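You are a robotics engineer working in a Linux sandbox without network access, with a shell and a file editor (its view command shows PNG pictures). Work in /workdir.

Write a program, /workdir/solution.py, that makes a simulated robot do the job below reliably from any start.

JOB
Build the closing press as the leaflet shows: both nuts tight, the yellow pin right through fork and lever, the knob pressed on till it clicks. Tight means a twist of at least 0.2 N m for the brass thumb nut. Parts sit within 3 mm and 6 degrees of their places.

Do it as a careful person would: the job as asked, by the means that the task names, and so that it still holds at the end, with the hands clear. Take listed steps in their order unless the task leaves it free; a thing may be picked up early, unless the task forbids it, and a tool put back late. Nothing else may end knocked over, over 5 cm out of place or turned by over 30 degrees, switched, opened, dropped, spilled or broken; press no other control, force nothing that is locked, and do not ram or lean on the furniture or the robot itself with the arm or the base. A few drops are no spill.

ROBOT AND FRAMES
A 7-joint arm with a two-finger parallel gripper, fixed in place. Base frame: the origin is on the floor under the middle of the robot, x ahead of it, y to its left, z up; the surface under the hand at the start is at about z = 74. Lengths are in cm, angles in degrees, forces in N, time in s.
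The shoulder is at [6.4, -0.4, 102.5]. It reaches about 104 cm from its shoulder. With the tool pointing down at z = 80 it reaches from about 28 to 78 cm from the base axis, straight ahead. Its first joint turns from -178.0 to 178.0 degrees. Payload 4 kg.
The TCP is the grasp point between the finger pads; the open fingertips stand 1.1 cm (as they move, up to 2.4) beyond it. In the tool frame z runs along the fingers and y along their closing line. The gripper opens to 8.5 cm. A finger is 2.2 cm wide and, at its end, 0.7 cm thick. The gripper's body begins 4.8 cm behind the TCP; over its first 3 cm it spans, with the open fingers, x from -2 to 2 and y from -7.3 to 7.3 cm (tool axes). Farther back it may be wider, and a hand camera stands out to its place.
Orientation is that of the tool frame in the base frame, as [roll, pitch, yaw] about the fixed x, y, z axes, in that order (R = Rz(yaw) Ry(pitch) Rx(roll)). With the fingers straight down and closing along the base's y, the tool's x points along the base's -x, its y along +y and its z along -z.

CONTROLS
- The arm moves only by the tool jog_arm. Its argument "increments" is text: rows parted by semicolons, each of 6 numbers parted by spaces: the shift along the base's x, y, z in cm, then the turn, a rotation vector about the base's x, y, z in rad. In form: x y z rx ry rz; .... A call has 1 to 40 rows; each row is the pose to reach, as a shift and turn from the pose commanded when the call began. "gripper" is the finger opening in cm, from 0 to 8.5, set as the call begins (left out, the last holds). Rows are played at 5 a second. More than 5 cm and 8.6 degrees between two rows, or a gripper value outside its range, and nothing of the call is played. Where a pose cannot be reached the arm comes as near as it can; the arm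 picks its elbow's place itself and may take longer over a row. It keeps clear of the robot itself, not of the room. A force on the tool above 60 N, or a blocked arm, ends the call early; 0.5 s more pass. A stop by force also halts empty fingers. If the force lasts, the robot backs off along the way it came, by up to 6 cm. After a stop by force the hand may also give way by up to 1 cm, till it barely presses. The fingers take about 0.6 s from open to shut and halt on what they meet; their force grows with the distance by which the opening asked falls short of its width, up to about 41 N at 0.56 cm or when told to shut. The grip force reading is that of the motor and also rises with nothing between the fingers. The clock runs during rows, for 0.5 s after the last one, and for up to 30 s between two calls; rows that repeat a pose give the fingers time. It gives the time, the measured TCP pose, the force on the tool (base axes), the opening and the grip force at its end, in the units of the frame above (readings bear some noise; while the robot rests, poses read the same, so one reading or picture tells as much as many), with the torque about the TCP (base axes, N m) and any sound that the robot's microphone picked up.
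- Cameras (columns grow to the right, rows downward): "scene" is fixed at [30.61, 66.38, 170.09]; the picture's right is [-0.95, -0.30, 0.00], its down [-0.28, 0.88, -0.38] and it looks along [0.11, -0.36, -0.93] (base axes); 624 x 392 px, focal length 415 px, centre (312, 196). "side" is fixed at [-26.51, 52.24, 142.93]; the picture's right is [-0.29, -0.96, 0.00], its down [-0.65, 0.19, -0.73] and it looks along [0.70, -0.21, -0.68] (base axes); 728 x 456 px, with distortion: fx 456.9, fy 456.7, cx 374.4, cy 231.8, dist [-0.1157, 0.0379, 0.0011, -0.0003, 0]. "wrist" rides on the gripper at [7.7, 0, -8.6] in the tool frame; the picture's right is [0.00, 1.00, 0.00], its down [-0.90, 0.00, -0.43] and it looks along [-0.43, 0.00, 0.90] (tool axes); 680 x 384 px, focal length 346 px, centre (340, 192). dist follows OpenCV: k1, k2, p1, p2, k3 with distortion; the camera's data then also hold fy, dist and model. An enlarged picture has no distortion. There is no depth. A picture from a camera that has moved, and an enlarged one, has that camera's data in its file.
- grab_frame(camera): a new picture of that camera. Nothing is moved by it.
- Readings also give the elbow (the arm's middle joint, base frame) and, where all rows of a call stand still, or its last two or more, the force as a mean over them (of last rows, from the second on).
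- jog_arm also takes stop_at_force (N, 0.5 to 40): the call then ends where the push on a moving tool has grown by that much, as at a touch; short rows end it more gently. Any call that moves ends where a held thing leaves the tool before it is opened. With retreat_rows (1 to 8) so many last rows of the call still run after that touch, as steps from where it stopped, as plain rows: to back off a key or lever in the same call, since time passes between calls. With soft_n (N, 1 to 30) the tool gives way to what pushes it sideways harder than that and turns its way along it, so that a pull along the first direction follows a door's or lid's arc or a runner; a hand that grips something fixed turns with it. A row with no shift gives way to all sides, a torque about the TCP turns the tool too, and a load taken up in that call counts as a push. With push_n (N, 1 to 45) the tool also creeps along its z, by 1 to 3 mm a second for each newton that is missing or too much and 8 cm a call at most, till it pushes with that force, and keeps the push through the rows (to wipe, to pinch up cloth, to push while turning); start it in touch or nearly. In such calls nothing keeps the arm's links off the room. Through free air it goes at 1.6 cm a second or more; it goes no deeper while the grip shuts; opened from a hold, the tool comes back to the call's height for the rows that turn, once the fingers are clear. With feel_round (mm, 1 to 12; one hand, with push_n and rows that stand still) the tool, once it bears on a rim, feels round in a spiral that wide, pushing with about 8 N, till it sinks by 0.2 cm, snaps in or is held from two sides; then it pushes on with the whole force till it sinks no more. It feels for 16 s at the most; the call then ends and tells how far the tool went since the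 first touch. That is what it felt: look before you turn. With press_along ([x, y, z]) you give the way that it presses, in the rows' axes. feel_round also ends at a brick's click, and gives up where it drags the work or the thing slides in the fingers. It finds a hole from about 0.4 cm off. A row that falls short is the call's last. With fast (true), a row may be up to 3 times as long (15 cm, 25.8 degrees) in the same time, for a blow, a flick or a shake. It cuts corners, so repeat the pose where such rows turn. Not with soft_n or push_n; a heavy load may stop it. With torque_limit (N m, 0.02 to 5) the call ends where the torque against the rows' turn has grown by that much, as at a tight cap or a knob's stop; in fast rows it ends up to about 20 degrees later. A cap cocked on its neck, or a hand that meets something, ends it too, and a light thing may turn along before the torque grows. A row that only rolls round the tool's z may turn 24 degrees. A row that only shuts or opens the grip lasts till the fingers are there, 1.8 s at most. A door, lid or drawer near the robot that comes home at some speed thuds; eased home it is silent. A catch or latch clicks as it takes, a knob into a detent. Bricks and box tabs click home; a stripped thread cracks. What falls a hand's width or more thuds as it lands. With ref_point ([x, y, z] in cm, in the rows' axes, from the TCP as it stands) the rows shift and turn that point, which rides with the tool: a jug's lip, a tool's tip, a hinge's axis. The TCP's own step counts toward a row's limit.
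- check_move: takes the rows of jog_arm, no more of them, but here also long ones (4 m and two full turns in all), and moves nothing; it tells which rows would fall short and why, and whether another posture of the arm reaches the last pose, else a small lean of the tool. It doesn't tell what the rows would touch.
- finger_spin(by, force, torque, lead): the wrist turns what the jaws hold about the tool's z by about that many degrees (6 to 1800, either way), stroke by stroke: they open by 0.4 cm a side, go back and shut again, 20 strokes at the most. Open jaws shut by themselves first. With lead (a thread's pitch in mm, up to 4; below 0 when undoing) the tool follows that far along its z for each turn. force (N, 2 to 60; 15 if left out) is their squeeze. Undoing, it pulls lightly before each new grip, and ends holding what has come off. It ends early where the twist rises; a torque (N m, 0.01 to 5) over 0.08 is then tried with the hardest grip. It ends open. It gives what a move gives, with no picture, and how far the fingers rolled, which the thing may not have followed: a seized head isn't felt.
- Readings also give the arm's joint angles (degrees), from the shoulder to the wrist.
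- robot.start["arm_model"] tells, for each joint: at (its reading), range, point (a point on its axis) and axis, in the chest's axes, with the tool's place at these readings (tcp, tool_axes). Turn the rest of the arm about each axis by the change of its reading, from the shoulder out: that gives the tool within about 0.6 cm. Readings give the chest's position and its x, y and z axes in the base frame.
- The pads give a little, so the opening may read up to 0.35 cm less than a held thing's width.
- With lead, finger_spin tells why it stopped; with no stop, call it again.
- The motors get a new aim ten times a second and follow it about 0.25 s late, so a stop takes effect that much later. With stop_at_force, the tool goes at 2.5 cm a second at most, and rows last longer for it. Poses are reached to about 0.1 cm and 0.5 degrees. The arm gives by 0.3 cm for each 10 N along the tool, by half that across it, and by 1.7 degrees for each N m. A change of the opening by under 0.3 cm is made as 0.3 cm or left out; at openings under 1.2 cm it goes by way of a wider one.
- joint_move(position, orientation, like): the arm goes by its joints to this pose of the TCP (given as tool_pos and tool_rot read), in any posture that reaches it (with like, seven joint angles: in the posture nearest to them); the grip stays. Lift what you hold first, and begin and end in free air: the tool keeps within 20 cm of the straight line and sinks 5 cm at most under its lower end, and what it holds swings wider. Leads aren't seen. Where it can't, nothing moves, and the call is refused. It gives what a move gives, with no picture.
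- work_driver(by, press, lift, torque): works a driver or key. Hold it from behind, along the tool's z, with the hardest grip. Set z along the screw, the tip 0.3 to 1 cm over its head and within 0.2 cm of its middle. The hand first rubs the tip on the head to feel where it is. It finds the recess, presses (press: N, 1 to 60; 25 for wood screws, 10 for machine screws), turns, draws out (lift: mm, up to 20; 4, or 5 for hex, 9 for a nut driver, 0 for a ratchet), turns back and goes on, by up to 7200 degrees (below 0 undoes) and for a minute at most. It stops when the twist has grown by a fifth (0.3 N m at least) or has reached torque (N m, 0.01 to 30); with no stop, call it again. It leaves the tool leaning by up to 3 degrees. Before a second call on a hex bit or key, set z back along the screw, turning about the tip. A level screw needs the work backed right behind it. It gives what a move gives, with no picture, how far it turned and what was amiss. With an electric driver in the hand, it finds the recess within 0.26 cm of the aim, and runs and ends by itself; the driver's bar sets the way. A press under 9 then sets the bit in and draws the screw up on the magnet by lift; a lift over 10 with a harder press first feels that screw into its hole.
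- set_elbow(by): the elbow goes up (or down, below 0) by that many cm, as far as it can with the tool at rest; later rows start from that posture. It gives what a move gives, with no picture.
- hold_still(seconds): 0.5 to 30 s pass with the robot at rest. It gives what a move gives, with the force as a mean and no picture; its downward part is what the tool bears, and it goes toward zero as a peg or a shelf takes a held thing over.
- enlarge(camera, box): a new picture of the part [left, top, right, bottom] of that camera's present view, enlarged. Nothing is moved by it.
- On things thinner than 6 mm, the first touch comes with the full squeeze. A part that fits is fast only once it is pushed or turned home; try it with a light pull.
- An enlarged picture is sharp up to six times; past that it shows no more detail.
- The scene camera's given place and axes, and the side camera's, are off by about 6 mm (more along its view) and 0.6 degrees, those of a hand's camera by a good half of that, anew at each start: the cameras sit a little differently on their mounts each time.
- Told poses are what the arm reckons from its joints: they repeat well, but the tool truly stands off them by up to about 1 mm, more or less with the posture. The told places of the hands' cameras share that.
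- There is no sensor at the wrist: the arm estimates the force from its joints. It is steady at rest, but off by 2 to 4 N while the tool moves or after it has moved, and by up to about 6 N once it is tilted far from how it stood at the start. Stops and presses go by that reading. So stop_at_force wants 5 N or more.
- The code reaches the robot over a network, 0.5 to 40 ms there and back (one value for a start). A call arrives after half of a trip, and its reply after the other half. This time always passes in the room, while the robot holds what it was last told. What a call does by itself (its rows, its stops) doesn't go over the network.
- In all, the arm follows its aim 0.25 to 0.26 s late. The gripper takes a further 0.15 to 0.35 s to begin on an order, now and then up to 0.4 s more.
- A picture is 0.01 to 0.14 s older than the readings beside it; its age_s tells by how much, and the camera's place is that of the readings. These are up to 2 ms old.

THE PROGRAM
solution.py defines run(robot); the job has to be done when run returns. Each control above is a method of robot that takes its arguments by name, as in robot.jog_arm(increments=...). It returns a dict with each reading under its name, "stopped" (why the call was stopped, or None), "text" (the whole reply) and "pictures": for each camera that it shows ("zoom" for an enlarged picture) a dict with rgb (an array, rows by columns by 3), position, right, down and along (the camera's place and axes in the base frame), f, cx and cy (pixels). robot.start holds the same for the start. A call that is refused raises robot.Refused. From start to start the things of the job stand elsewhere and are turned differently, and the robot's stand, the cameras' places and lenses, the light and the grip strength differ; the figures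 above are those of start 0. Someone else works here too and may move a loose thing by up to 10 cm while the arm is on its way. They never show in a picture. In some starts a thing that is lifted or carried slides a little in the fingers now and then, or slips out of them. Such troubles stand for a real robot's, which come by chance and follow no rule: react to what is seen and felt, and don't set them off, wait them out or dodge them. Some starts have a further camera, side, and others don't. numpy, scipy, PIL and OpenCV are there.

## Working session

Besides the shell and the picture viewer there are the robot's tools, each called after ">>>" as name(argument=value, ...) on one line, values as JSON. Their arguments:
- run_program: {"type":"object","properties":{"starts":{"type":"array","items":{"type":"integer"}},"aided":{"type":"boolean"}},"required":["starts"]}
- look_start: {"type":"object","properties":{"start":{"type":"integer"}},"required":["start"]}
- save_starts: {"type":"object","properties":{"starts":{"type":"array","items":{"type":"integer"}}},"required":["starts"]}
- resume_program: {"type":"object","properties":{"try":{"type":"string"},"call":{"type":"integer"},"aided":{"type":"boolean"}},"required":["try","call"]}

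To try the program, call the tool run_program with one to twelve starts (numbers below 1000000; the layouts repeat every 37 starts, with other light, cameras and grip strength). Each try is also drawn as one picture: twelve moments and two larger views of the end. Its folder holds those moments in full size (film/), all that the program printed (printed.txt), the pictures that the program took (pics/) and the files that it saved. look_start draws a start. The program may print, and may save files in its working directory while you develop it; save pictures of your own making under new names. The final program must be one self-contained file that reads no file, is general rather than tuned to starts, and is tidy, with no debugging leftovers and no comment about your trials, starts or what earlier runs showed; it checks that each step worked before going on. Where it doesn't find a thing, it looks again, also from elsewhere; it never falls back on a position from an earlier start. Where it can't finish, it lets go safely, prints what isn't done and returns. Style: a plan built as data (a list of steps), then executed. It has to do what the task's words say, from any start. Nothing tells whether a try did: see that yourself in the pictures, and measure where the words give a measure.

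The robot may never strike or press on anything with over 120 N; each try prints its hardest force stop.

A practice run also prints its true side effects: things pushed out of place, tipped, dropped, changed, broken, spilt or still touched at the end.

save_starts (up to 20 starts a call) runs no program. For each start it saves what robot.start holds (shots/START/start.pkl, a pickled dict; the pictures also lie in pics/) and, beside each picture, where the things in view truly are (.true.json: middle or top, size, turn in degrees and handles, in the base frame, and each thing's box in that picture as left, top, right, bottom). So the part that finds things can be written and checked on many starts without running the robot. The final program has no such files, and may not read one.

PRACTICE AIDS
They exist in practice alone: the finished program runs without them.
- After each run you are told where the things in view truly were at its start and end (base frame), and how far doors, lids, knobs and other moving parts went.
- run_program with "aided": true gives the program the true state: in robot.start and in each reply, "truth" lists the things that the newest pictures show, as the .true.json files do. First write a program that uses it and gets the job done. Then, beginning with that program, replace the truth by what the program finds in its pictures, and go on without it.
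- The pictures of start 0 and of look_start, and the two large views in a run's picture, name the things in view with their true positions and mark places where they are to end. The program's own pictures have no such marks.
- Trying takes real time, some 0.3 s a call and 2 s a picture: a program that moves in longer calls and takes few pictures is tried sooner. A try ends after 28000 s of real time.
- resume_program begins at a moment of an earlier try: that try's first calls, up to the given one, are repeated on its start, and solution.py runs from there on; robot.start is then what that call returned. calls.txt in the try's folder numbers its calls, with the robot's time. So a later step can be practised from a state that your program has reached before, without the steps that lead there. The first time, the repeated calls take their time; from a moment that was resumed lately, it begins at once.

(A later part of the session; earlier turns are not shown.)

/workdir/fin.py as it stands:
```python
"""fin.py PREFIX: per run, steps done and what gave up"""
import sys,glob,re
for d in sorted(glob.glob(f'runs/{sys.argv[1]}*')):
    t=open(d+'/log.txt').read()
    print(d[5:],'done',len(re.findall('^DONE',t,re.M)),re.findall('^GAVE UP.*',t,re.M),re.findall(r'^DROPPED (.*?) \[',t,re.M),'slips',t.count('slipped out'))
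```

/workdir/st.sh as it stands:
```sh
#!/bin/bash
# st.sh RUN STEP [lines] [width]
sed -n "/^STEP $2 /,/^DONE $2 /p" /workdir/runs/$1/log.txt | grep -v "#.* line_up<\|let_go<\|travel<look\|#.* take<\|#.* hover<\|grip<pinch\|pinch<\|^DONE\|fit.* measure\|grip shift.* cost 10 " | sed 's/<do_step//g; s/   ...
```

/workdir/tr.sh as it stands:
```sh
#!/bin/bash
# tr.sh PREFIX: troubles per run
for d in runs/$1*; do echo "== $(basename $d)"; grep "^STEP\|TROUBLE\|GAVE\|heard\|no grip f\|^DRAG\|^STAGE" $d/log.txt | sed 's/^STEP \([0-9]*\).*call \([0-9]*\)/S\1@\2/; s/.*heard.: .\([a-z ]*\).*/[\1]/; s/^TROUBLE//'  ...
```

>>> run_program(starts=[11,21,26,2,3,7,12,15], aided=true)

```text
start 11: the program ran to its end; ended at 1838 s after 818 calls; force stops 0; side effects: none; picture: runs/037_start11/film.png
truly, at the start (base frame, cm): brass die middle [58.2, -24.0, 75.1], turned 154.0 degrees; ram bar middle [28.9, 24.4, 74.7], turned 79.0 degrees; black punch middle [57.2, -0.9, 75.9], turned 54.0 degrees; blue bridge middle [33.6, -19.7, 76.5], turned -167.0 degrees; push rod middle [61.8, 5.0, 75.9], turned 174.0 degrees; steel lever middle [31.2, 2.0, 75.4], turned -13.0 degrees; yellow pivot pin middle [50.5, -10.8, 74.6], turned -175.0 degrees; return spring middle [56.2, 10.3, 76.2], turned -36.0 degrees; red spacer middle [59.3, 17.2, 75.0], turned -26.0 degrees; return spring middle [41.8, -9.3, 76.2], turned 96.0 degrees; red spacer middle [44.8, 14.5, 75.0], turned 91.0 degrees; black ball knob middle [29.9, -10.7, 75.3], turned -51.0 degrees; brass thumb nut middle [44.9, 20.4, 74.7], turned 130.0 degrees; brass thumb nut middle [39.1, -3.5, 74.7], turned 23.0 degrees; pin rack middle [54.0, -17.5, 75.1], turned -90.0 degrees
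truly, at the end (base frame, cm): brass die middle [51.0, 0.5, 75.9], turned -90.0 degrees; ram bar middle [51.0, 0.5, 80.8], turned 90.0 degrees; black punch middle [51.1, 0.5, 80.6], turned 101.0 degrees; blue bridge middle [52.7, 0.4, 86.1], turned -90.0 degrees; push rod middle [51.0, 0.4, 84.4], turned 87.0 degrees; steel lever middle [49.7, 0.3, 87.7], turned -89.0 degrees; yellow pivot pin middle [55.0, -0.3, 87.4], turned -90.0 degrees; return spring middle [51.0, -5.0, 77.8], turned -24.0 degrees; red spacer middle [51.0, -5.0, 82.5], turned -41.0 degrees; return spring middle [51.1, 6.0, 77.8], turned 125.0 degrees; red spacer middle [51.0, 6.0, 82.5], turned 75.0 degrees; black ball knob middle [44.2, 0.2, 88.9], turned -20.0 degrees; brass thumb nut middle [51.0, -5.0, 85.7], turned 69.0 degrees; brass thumb nut middle [51.0, 6.0, 85.7], turned 35.0 degrees; pin rack middle [54.0, -17.5, 75.1], turned -90.0 degrees; leaflet middle [76.8, 1.1, 87.3], turned -91.0 degrees
real 1055 cpu 153 pics 272

start 21: the program ran to its end; ended at 1590 s after 652 calls; force stops 0; side effects: none; picture: runs/037_start21/film.png
truly, at the start (base frame, cm): brass die middle [32.2, 64.4, 75.1], turned 141.0 degrees; ram bar middle [-1.0, 51.5, 74.7], turned -52.0 degrees; black punch middle [46.0, 31.8, 75.9], turned -178.0 degrees; blue bridge middle [33.0, 29.5, 76.5], turned 151.0 degrees; push rod middle [39.2, 51.1, 75.9], turned -157.0 degrees; steel lever middle [14.4, 43.6, 75.4], turned 55.0 degrees; yellow pivot pin middle [52.5, 39.8, 74.6], turned 5.0 degrees; return spring middle [28.4, 41.4, 76.2], turned 127.0 degrees; red spacer middle [15.2, 34.8, 75.0], turned -138.0 degrees; return spring middle [15.1, 58.3, 76.2], turned 124.0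 degrees; red spacer middle [31.9, 57.6, 75.0], turned 37.0 degrees; black ball knob middle [19.7, 26.6, 75.3], turned 148.0 degrees; brass thumb nut middle [18.7, 52.3, 74.7], turned -58.0 degrees; brass thumb nut middle [12.1, 61.8, 74.7], turned -40.0 degrees; pin rack middle [43.5, 40.0, 75.1], turned -45.0 degrees
truly, at the end (base frame, cm): brass die middle [28.6, 50.6, 75.9], turned -45.0 degrees; ram bar middle [28.6, 50.6, 80.8], turned -45.0 degrees; black punch middle [28.6, 50.6, 80.6], turned -172.0 degrees; blue bridge middle [29.9, 51.8, 86.1], turned -45.0 degrees; push rod middle [28.7, 50.6, 84.4], turned -142.0 degrees; steel lever middle [27.7, 49.7, 87.7], turned -46.0 degrees; yellow pivot pin middle [32.0, 52.9, 87.4], turned -45.0 degrees; return spring middle [24.7, 54.5, 77.8], turned 104.0 degrees; red spacer middle [24.7, 54.5, 82.5], turned -152.0 degrees; return spring middle [32.5, 46.7, 77.8], turned 112.0 degrees; red spacer middle [32.5, 46.7, 82.5], turned 37.0 degrees; black ball knob middle [23.7, 45.8, 88.9], turned 132.0 degrees; brass thumb nut middle [24.7, 54.4, 85.7], turned 156.0 degrees; brass thumb nut middle [32.5, 46.7, 85.7], turned -114.0 degrees; pin rack middle [43.5, 40.0, 75.1], turned -45.0 degrees; leaflet middle [49.7, 68.6, 87.3], turned -52.0 degrees
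real 907 cpu 130 pics 208

start 26: the program ran to its end; ended at 662 s after 328 calls; force stops 0; side effects: none; picture: runs/037_start26/film.png
truly, at the start (base frame, cm): brass die middle [34.0, 39.6, 75.1], turned 24.0 degrees; ram bar middle [27.5, 48.8, 74.7], turned -41.0 degrees; black punch middle [48.1, 34.3, 75.9], turned -125.0 degrees; blue bridge middle [44.2, 20.7, 76.5], turned 141.0 degrees; push rod middle [48.0, 56.6, 75.9], turned 29.0 degrees; steel lever middle [16.4, 47.4, 75.4], turned -101.0 degrees; yellow pivot pin middle [73.9, 44.5, 74.6], turned -133.0 degrees; return spring middle [28.8, 67.3, 76.2], turned 107.0 degrees; red spacer middle [32.2, 55.7, 75.0], turned -161.0 degrees; return spring middle [41.3, 36.8, 76.2], turned -45.0 degrees; red spacer middle [43.2, 60.0, 75.0], turned -5.0 degrees; black ball knob middle [33.7, 28.8, 75.3], turned 82.0 degrees; brass thumb nut middle [17.3, 58.3, 74.7], turned -35.0 degrees; brass thumb nut middle [25.8, 58.4, 74.7], turned 56.0 degrees; red catch cup middle [9.5, 66.1, 76.4], turned -45.0 degrees; white thumb nut middle [0.4, 68.2, 74.7], turned -45.0 degrees
truly, at the end (base frame, cm): brass die middle [42.8, 50.6, 75.9], turned 135.0 degrees; ram bar middle [27.5, 48.8, 74.7], turned -41.0 degrees; black punch middle [47.5, 35.0, 74.8], turned -126.0 degrees; blue bridge middle [44.2, 20.7, 76.5], turned 141.0 degrees; push rod middle [9.1, 55.8, 75.9], turned 44.0 degrees; steel lever middle [16.4, 47.4, 75.4], turned -101.0 degrees; yellow pivot pin middle [73.9, 44.5, 74.6], turned -133.0 degrees; return spring middle [43.5, 50.6, 79.2], turned 74.0 degrees; red spacer middle [32.2, 55.7, 75.0], turned -161.0 degrees; return spring middle [38.9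, 54.4, 77.8], turned -12.0 degrees; red spacer middle [43.2, 60.0, 75.0], turned -5.0 degrees; black ball knob middle [33.7, 28.8, 75.3], turned 82.0 degrees; brass thumb nut middle [17.3, 58.3, 74.7], turned -35.0 degrees; brass thumb nut middle [25.8, 58.4, 74.7], turned 56.0 degrees; red catch cup middle [9.5, 66.1, 76.4], turned -45.0 degrees; grey outlet spout middle [17.5, 73.8, 78.3], turned -45.0 degrees
Stopped: the spring is not to be seen. Not done: right spring, ram bar onto the posts, punch into the ram bar, left spacer, right spacer, bridge onto the posts, left thumb nut, right thumb nut, push rod into the bridge, lever into the fork, pin through fork and lever, knob onto the lever
real 527 cpu 167 pics 135

start 2: the program ran to its end; ended at 1969 s after 810 calls; force stops 0; side effects: none; picture: runs/037_start2/film.png
truly, at the start (base frame, cm): brass die middle [59.0, -4.0, 75.1], turned 138.0 degrees; ram bar middle [40.0, 21.0, 74.7], turned -90.0 degrees; black punch middle [46.8, -6.0, 75.9], turned 114.0 degrees; blue bridge middle [33.3, -13.9, 76.5], turned 102.0 degrees; push rod middle [62.8, -13.1, 75.9], turned 115.0 degrees; steel lever middle [29.5, 26.1, 75.4], turned -14.0 degrees; yellow pivot pin middle [43.5, -15.1, 74.6], turned 120.0 degrees; return spring middle [57.8, 18.5, 76.2], turned -24.0 degrees; red spacer middle [64.1, 10.6, 75.0], turned 114.0 degrees; return spring middle [40.1, 0.2, 76.2], turned -37.0 degrees; red spacer middle [39.5, 8.9, 75.0], turned 97.0 degrees; black ball knob middle [33.6, 10.2, 75.3], turned 125.0 degrees; brass thumb nut middle [45.0, 27.8, 74.7], turned 6.0 degrees; brass thumb nut middle [45.0, 14.5, 74.7], turned -26.0 degrees; pin rack middle [54.0, -12.5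, 75.1], turned -90.0 degrees
truly, at the end (base frame, cm): brass die middle [51.0, 5.5, 75.9], turned -90.0 degrees; ram bar middle [51.0, 5.5, 80.8], turned -90.0 degrees; black punch middle [51.0, 5.5, 80.6], turned 12.0 degrees; blue bridge middle [52.7, 5.5, 86.1], turned -90.0 degrees; push rod middle [51.0, 5.5, 84.4], turned 130.0 degrees; steel lever middle [49.7, 5.5, 87.7], turned -90.0 degrees; yellow pivot pin middle [55.0, 4.8, 87.4], turned -90.0 degrees; return spring middle [51.0, 11.0, 77.8], turned -8.0 degrees; red spacer middle [51.0, 0.0, 82.5], turned 74.0 degrees; return spring middle [51.0, 0.0, 77.8], turned -147.0 degrees; red spacer middle [51.0, 11.0, 82.5], turned 35.0 degrees; black ball knob middle [44.2, 5.5, 89.0], turned 108.0 degrees; brass thumb nut middle [51.0, 0.0, 85.7], turned -58.0 degrees; brass thumb nut middle [51.0, 11.0, 85.7], turned -51.0 degrees; pin rack middle [54.0, -12.5, 75.1], turned -90.0 degrees; leaflet middle [79.5, 7.0, 87.3], turned -96.0 degrees
real 1133 cpu 139 pics 256

start 3: the program ran to its end; ended at 2445 s after 1094 calls; force stops 0; side effects: none; picture: runs/037_start3/film.png
truly, at the start (base frame, cm): brass die middle [60.9, 21.5, 75.1], turned -21.0 degrees; ram bar middle [38.5, 28.1, 74.7], turned -98.0 degrees; black punch middle [52.2, -9.1, 75.9], turned 127.0 degrees; blue bridge middle [37.5, 0.6, 76.5], turned -54.0 degrees; push rod middle [55.8, 26.3, 75.9], turned -74.0 degrees; steel lever middle [28.8, 45.6, 75.4], turned 168.0 degrees; yellow pivot pin middle [62.0, 5.3, 74.6], turned 11.0 degrees; return spring middle [40.8, 16.4, 76.2], turned -21.0 degrees; red spacer middle [62.1, 11.0, 75.0], turned -92.0 degrees; return spring middle [35.8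, 14.9, 76.2], turned -173.0 degrees; red spacer middle [55.6, 5.7, 75.0], turned -102.0 degrees; black ball knob middle [27.9, 20.4, 75.3], turned -63.0 degrees; brass thumb nut middle [45.9, 36.1, 74.7], turned 126.0 degrees; brass thumb nut middle [53.7, 35.7, 74.7], turned -59.0 degrees; pin rack middle [54.0, -2.5, 75.1], turned -90.0 degrees; leaflet middle [77.1, 21.0, 87.3], turned -94.0 degrees
truly, at the end (base frame, cm): brass die middle [51.0, 15.5, 75.9], turned 90.0 degrees; ram bar middle [51.0, 15.5, 80.8], turned -90.0 degrees; black punch middle [51.1, 15.5, 80.6], turned -101.0 degrees; blue bridge middle [52.8, 15.4, 86.1], turned -90.0 degrees; push rod middle [51.1, 15.5, 84.4], turned -89.0 degrees; steel lever middle [49.8, 15.5, 87.7], turned -90.0 degrees; yellow pivot pin middle [55.0, 14.7, 87.4], turned -91.0 degrees; return spring middle [51.0, 10.0, 77.8], turned 86.0 degrees; red spacer middle [51.0, 10.0, 82.5], turned -137.0 degrees; return spring middle [51.0, 21.0, 77.8], turned -169.0 degrees; red spacer middle [51.0, 21.0, 82.5], turned 3.0 degrees; black ball knob middle [44.2, 15.5, 89.0], turned -107.0 degrees; brass thumb nut middle [51.0, 10.0, 85.7], turned 39.0 degrees; brass thumb nut middle [51.0, 21.0, 85.7], turned -102.0 degrees; pin rack middle [54.0, -2.5, 75.1], turned -90.0 degrees; leaflet middle [77.1, 21.0, 87.3], turned -94.0 degrees
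real 1446 cpu 333 pics 376

start 7: the program ran to its end; ended at 1721 s after 721 calls; force stops 0; side effects: none; picture: runs/037_start7/film.png
truly, at the start (base frame, cm): brass die middle [40.7, 34.3, 75.1], turned -128.0 degrees; ram bar middle [23.6, 38.2, 74.7], turned 138.0 degrees; black punch middle [46.0, 61.9, 75.9], turned 89.0 degrees; blue bridge middle [53.2, 25.0, 76.5], turned -42.0 degrees; push rod middle [60.5, 44.3, 75.9], turned 8.0 degrees; steel lever middle [22.1, 48.9, 75.4], turned -132.0 degrees; yellow pivot pin middle [65.7, 33.7, 74.6], turned 174.0 degrees; return spring middle [32.4, 39.6, 76.2], turned 95.0 degrees; red spacer middle [30.3, 46.9, 75.0], turned -11.0 degrees; return spring middle [42.6, 65.9, 76.2], turned -6.0 degrees; red spacer middle [34.0, 32.9, 75.0], turned -131.0 degrees; black ball knob middle [28.3, 58.3, 75.3], turned -63.0 degrees; brass thumb nut middle [34.3, 61.9, 74.7], turned 163.0 degrees; brass thumb nut middle [38.5, 41.3, 74.7], turned -37.0 degrees
truly, at the end (base frame, cm): brass die middle [46.3, 47.1, 75.9], turned -45.0 degrees; ram bar middle [46.3, 47.1, 80.8], turned 135.0 degrees; black punch middle [46.3, 47.1, 80.6], turned -106.0 degrees; blue bridge middle [47.6, 48.3, 86.1], turned -46.0 degrees; push rod middle [46.3, 47.1, 84.4], turned 7.0 degrees; steel lever middle [45.5, 46.1, 87.7], turned -45.0 degrees; yellow pivot pin middle [49.7, 49.3, 87.4], turned -45.0 degrees; return spring middle [50.2, 43.1, 77.8], turned 76.0 degrees; red spacer middle [50.1, 43.1, 82.5], turned -27.0 degrees; return spring middle [42.4, 50.9, 77.8], turned -12.0 degrees; red spacer middle [42.4, 51.0, 82.5], turned -132.0 degrees; black ball knob middle [41.5, 42.2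, 89.0], turned -94.0 degrees; brass thumb nut middle [42.4, 50.9, 85.7], turned 112.0 degrees; brass thumb nut middle [50.2, 43.2, 85.7], turned -164.0 degrees; pin rack middle [61.2, 36.4, 75.1], turned -45.0 degrees; leaflet middle [67.9, 62.2, 87.3], turned -52.0 degrees
real 1009 cpu 144 pics 240

start 12: the program ran to its end; ended at 2340 s after 1004 calls; force stops 0; side effects: none; picture: runs/037_start12/film.png
truly, at the start (base frame, cm): brass die middle [39.4, 30.2, 75.1], turned -13.0 degrees; ram bar middle [28.4, 45.0, 74.7], turned -49.0 degrees; black punch middle [23.2, 31.3, 75.9], turned -137.0 degrees; blue bridge middle [49.0, 18.5, 76.5], turned 106.0 degrees; push rod middle [56.2, 47.8, 75.9], turned 119.0 degrees; steel lever middle [18.0, 43.5, 75.4], turned -161.0 degrees; yellow pivot pin middle [60.1, 41.2, 74.6], turned 86.0 degrees; return spring middle [28.6, 54.4, 76.2], turned 29.0 degrees; red spacer middle [33.5, 20.3, 75.0], turned 114.0 degrees; return spring middle [34.8, 49.0, 76.2], turned -157.0 degrees; red spacer middle [34.1, 62.6, 75.0], turned -157.0 degrees; black ball knob middle [27.2, 35.5, 75.3], turned 51.0 degrees; brass thumb nut middle [21.9, 53.9, 74.7], turned -10.0 degrees; brass thumb nut middle [40.8, 55.9, 74.7], turned -79.0 degrees; red catch cup middle [13.1, 55.5, 76.4], turned -45.0 degrees; grey outlet spout middle [21.0, 63.2, 78.3], turned -45.0 degrees
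truly, at the end (base frame, cm): brass die middle [46.3, 39.9, 75.9], turned -45.0 degrees; ram bar middle [46.3, 40.0, 80.8], turned 135.0 degrees; black punch middle [46.3, 40.0, 80.6], turned -150.0 degrees; blue bridge middle [47.5, 41.2, 86.1], turned -45.0 degrees; push rod middle [50.3, 42.8, 90.5], turned 99.0 degrees; steel lever middle [32.1, 47.9, 74.7], turned 39.0 degrees; yellow pivot pin middle [60.1, 41.2, 74.6], turned 86.0 degrees; return spring middle [50.2, 36.1, 77.8], turned 157.0 degrees; red spacer middle [42.4, 43.9, 82.5], turned 129.0 degrees; return spring middle [42.4, 43.9, 77.8], turned -164.0 degrees; red spacer middle [50.2, 36.1, 82.5], turned 127.0 degrees; black ball knob middle [27.2, 35.5, 75.3], turned 51.0 degrees; brass thumb nut middle [50.2, 36.1, 85.7], turned -140.0 degrees; brass thumb nut middle [42.4, 43.9, 85.7], turned -141.0 degrees; grey outlet spout middle [21.0, 63.2, 78.3], turned -45.0 degrees; red catch cup middle [13.1, 55.5, 76.4], turned -45.0 degrees
Stopped: the push rod does not go into its place. Not done: push rod into the bridge, lever into the fork, pin through fork and lever, knob onto the lever
real 1427 cpu 399 pics 374

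start 15: the program ran to its end; ended at 2386 s after 1036 calls; force stops 0; side effects: none; picture: runs/037_start15/film.png
truly, at the start (base frame, cm): brass die middle [29.0, 34.6, 75.1], turned 119.0 degrees; ram bar middle [19.7, 52.1, 74.7], turned -45.0 degrees; black punch middle [40.3, 51.7, 75.9], turned 10.0 degrees; blue bridge middle [34.7, 21.9, 76.5], turned 158.0 degrees; push rod middle [59.3, 37.6, 75.9], turned 120.0 degrees; steel lever middle [9.3, 46.2, 75.4], turned -73.0 degrees; yellow pivot pin middle [46.8, 48.3, 74.6], turned -18.0 degrees; return spring middle [18.2, 60.5, 76.2], turned -151.0 degrees; red spacer middle [24.0, 39.4, 75.0], turned 142.0 degrees; return spring middle [41.2, 45.7, 76.2], turned -173.0 degrees; red spacer middle [20.4, 25.9, 75.0], turned -97.0 degrees; black ball knob middle [19.0, 42.9, 75.3], turned -128.0 degrees; brass thumb nut middle [27.9, 66.9, 74.7], turned -21.0 degrees; brass thumb nut middle [27.0, 54.5, 74.7], turned 13.0 degrees; red catch cup middle [2.5, 59.0, 76.4], turned -45.0 degrees; grey outlet spout middle [10.4, 66.7, 78.3], turned -45.0 degrees
truly, at the end (base frame, cm): brass die middle [35.7, 43.5, 75.9], turned 135.0 degrees; ram bar middle [35.7, 43.5, 80.8], turned -45.0 degrees; black punch middle [35.8, 43.5, 80.6], turned 10.0 degrees; blue bridge middle [37.0, 44.8, 86.1], turned -45.0 degrees; push rod middle [35.7, 43.6, 84.4], turned -79.0 degrees; steel lever middle [34.8, 42.6, 87.7], turned -45.0 degrees; yellow pivot pin middle [39.1, 45.8, 87.4], turned -45.0 degrees; return spring middle [31.9, 47.4, 77.8], turned -124.0 degrees; red spacer middle [31.9, 47.4, 82.5], turned 126.0 degrees; return spring middle [39.6, 39.6, 77.8], turned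 -163.0 degrees; red spacer middle [39.5, 39.6, 82.5], turned -99.0 degrees; black ball knob middle [30.9, 38.7, 89.0], turned -158.0 degrees; brass thumb nut middle [31.8, 47.4, 85.7], turned -74.0 degrees; brass thumb nut middle [39.6, 39.6, 85.7], turned -60.0 degrees; pin rack middle [50.6, 32.9, 75.1], turned -45.0 degrees; leaflet middle [50.6, 67.3, 87.3], turned -53.0 degrees
real 1437 cpu 268 pics 339
```

```bash
cd /workdir && python3 fin.py 037; ./tr.sh 037 430 | grep -v "^$"; ./st.sh 037_start26 2 22 | grep -v "no grip shift"
```

```text
037_start11 done 14 [] ['punch', 'push rod', 'lever'] slips 0
037_start12 done 10 ['GAVE UP the push rod does not go into its place'] ['spring', 'push rod'] slips 2
037_start15 done 14 [] ['push rod', 'lever', 'pin'] slips 2
037_start2 done 14 [] ['spring', 'punch', 'lever'] slips 2
037_start21 done 14 [] ['punch', 'bridge', 'lever'] slips 0
037_start26 done 2 ['GAVE UP the spring is not to be seen'] ['spring'] slips 1
037_start3 done 14 [] ['punch', 'bridge', 'lever'] slips 3
037_start7 done 14 [] ['punch', 'bridge', 'lever'] slips 0
== 037_start11
 S4@150; [thud]; test drop; no grip fetch punch; STAGE punch [-23.5 -15.75 0. ]; no grip fetch punch; STAGE punch [-22.25 1.75 0. ]; S10@493; [thud]; test drop; no grip fetch push rod; STAGE push rod [-21.25 -6.75 0. ]; no grip fetch push rod; STAGE push rod [-19. 3.25 0. ]; no grip fetch push rod; STAGE push rod [-21.25 -6.75 0. ]; S11@682; [thud]; test drop; S13@775; [snap];
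== 037_start12
 S1@72; [thud]; test drop; no grip fetch spring; STAGE spring [ -0.5 -14.25 0. ]; S8@376; [thud]; the part slipped out of the fingers; S10@518; test drop; no grip fetch push rod; DRAG push rod None; the fingers have no room at the push rod; no grip fetch push rod; DRAG push rod [5.2 3. 0. ]; no grip fetch push rod; STAGE push rod [ 19.25 -17.25 0. ]; no grip fetch push rod; DRAG push rod [4.83 1.29 0. ]; the push rod is no lon
== 037_start15
 S1@73; [thud]; the part slipped out of the fingers; no grip fetch spring; DRAG spring [-4.24 4.24 0. ]; no grip fetch spring; DRAG spring [3.86 1.03 0. ]; no grip fetch spring; DRAG spring [3.86 1.03 0. ]; S3@234; [thud]; the part slipped out of the fingers; S4@284; no grip fetch punch; STAGE punch [-21.5 -4.5 0. ]; S10@555; [thud]; test drop; no grip fetch push rod; STAGE push rod [-19.25 -2.5 0. ]; no grip fetch push rod; S
== 037_start2
 S1@70; [thud]; test drop; S3@183; the part slipped out of the fingers; no grip fetch ram bar; STAGE ram bar [-18.75 5.75 0. ]; S4@278; [thud]; test drop; no grip fetch punch; STAGE punch [-19. 3.75 0. ]; the part slipped out of the fingers; no grip fetch punch; STAGE punch [-15.75 -13.5 0. ]; S5@424; the spacer is no longer where it was; S11@682; [thud]; test drop; S13@770; [snap];
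== 037_start21
 S4@153; [thud]; test drop; S5@202; the spacer is no longer where it was; S7@272; test drop; S11@471; [thud]; test drop; no grip fetch lever; STAGE lever [-19.25 -10.25 0. ]; no grip fetch lever; S13@613; [snap];
== 037_start26
 STAGE push rod [-27.5 -20. 0. ]; S1@118; [thud]; test drop; S2@170; [thud]; the part slipped out of the fingers; no grip fetch spring; DRAG spring [-5.2 3. 0. ]; GAVE UP the spring is not to be seen;
== 037_start3
 S2@99; STAGE spring [-26. -15.25 0. ]; S4@230; [thud]; test drop; no grip fetch punch; STAGE punch [-17.75 -15.75 0. ]; no grip fetch punch; STAGE punch [ -7.5 -14. 0. ]; S7@428; [thud]; test drop; S11@618; no grip fetch lever; STAGE lever [-18.5 -11.5 0. ]; the part slipped out of the fingers; no grip fetch lever; STAGE lever [-18.5 -11.25 0. ]; the lever is no longer where it was; test drop; no grip fetch lever; STAGE lever
== 037_start7
 S4@157; [thud]; test drop; no grip fetch punch; STAGE punch [ 6.25 -12. 0. ]; no grip fetch punch; STAGE punch [ -7. -20.25 0. ]; S7@354; [thud]; test drop; S11@551; [thud]; test drop; S12@607; no grip fetch pin; STAGE pin [-24.5 -18. 0. ]; S13@686; [snap];
STEP 2 right spring call 170
 grip fetch spring cost 41 pick [ 4. -0. -0.] place [-4. -0. 0.] r 70.972 9389
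 fit62 hover spring score 1.00 n385 d[0.01 0. 0. ] r[0. 0. 0.] truth-fit [ 0.05 0.06 -0.14] tilt 0 yaw 107.0
 fit63 hover spring score 1.00 n385 d[ 0.02 0.02 -0. ] r[0. 0. 0.] truth-fit [ 0.05 0.05 -0.14] tilt 0 yaw 107.0
 fit64 check_hold spring score 0.99 n382 d[ 0. -0. 0.] r[ 0. -0. -0.] inhand err [ 0.08 -0.01 0.18] at [ 0.08 -0.01 3.21] tilt 0
 fit65 check_hold spring score 0.99 n369 d[ 0.01 -0. 0.01] r[ 0.1 -0.6 0. ] inhand err [ 0.09 -0.01 0.17] at [ 0.08 -0.01 3.21] tilt 0
 #184 t337 travel<_tr<line_up<insert p[45.84,47.62,96.55] F[-0.8,-0.8,0.7] w0.0 stopped in row 19: the held thing left the tool {'heard': 'thud'}
TROUBLE the part slipped out of the fingers
 fit66 host_in base score 0.93 n350 d[-0.05 -0.07 -0.04] r[ 0. 0. -0.1] 
 fit67 host_in base score 0.96 n464 d[ 0.04 -0. 0.01] r[ 0. 0. -0.] 
 fit68 inspect spring score 0.29 n167 d[-0.03 -0.03 0.08] r[-0.2 0.1 -0. ] truth-fit [-3.12 3.91 1.2 ] tilt 0 yaw 74.0
 fit69 inspect spring score 0.25 n173 d[ 0.03 0.03 -0.08] r[-0.1 -0.1 -0. ] truth-fit [-3.12 4. 0.57] tilt 0 yaw 74.0
 fit70 inspect spring score 0.21 n178 d[0.01 0.02 0.01] r[-0.1 -0.1 0. ] truth-fit [-3.13 3.97 -0.33] tilt 0 yaw 74.0
 fit71 inspect spring score 0.19 n180 d[ 0.03 -0.03 0.01] r[ 0.3 -0.1 0. ] truth-fit [-3.08 3.95 -1.12] tilt 0 yaw 74.0
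 fit72 inspect spring score 0.23 n200 d[-0.02 -0.06 0.32] r[ 0.7 -0.2 -0. ] truth-fit [-3.09 3.9 -2.24] tilt 0 yaw 74.0
 fit73 inspect spring score 0.32 n202 d[-0. -0.06 0.1 ] r[ 0.6 -0.2 -0. ] truth-fit [-3.08 3.91 -2.81] tilt 0 yaw 74.0
 fit74 inspect spring score 0.24 n204 d[ 0.03 0.01 -0.27] r[0. 0.7 0. ] truth-fit [-3.1 3.98 -3.24] tilt 0 yaw 74.0
 fit75 inspect spring score 0.16 n208 d[-0.01 -0.01 -0.09] r[0.4 0.1 0. ] truth-fit [-3.12 3.94 -4.22] tilt 0 yaw 74.0
 fit76 inspect spring score 0.12 n216 d[ 0.01 0. -0.05] r[-0. 0. -0.] truth-fit [-3.12 3.96 -5.06] tilt 0 yaw 74.0
 fit77 inspect spring score 0.22 n238 d[-0.02 -0. 0.16] r[ 0. -0.1 -0. ] truth-fit [-3.13 3.94 -6.07] tilt 0 yaw 74.0
 fit78 inspect spring score 0.20 n246 d[-0.01 -0.01 0.02] r[-0.3 0.2 0. ] truth-fit [-3.12 3.94 -6.73] tilt 0 yaw 74.0
 fit79 inspect spring score 0.11 n247 d[ 0.02 -0. -0.23] r[ 0.2 0.1 -0. ] truth-fit [-3.1 3.97 -7.28] tilt 0 yaw 74.0
```

```bash
cd /workdir; ls; wc -l src/*
```

```text
__pycache__
base3.npy
build.sh
cam.npy
cyc.sh
dd.py
dev.py
devlib.py
dr.sh
ex.py
fin.py
layouts.pkl
lg.sh
m1.py
m2.py
m3.py
m4.py
m5.py
m6.py
m7.py
m8.py
mont.py
mount10.npy
mount3.npy
pics
res.sh
runs
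shots
show.py
solution.py
src
st.sh
start0
sub.py
t_base.py
t_col.py
t_id.py
t_knob.py
t_lay.py
t_ng.py
t_nut.py
t_ob.py
t_ob2.py
t_plan.py
t_rank.py
t_rank2.py
t_rod.py
t_sh.py
t_sp.py
t_sp2.py
t_spot.py
t_sv.py
tr.sh
v
x
  235 src/10_geom.py
  135 src/20_models.py
  247 src/30_vision.py
   75 src/35_spot.py
  212 src/40_hand.py
  296 src/50_bench.py
  155 src/60_grip.py
  440 src/70_build.py
 1795 total
```

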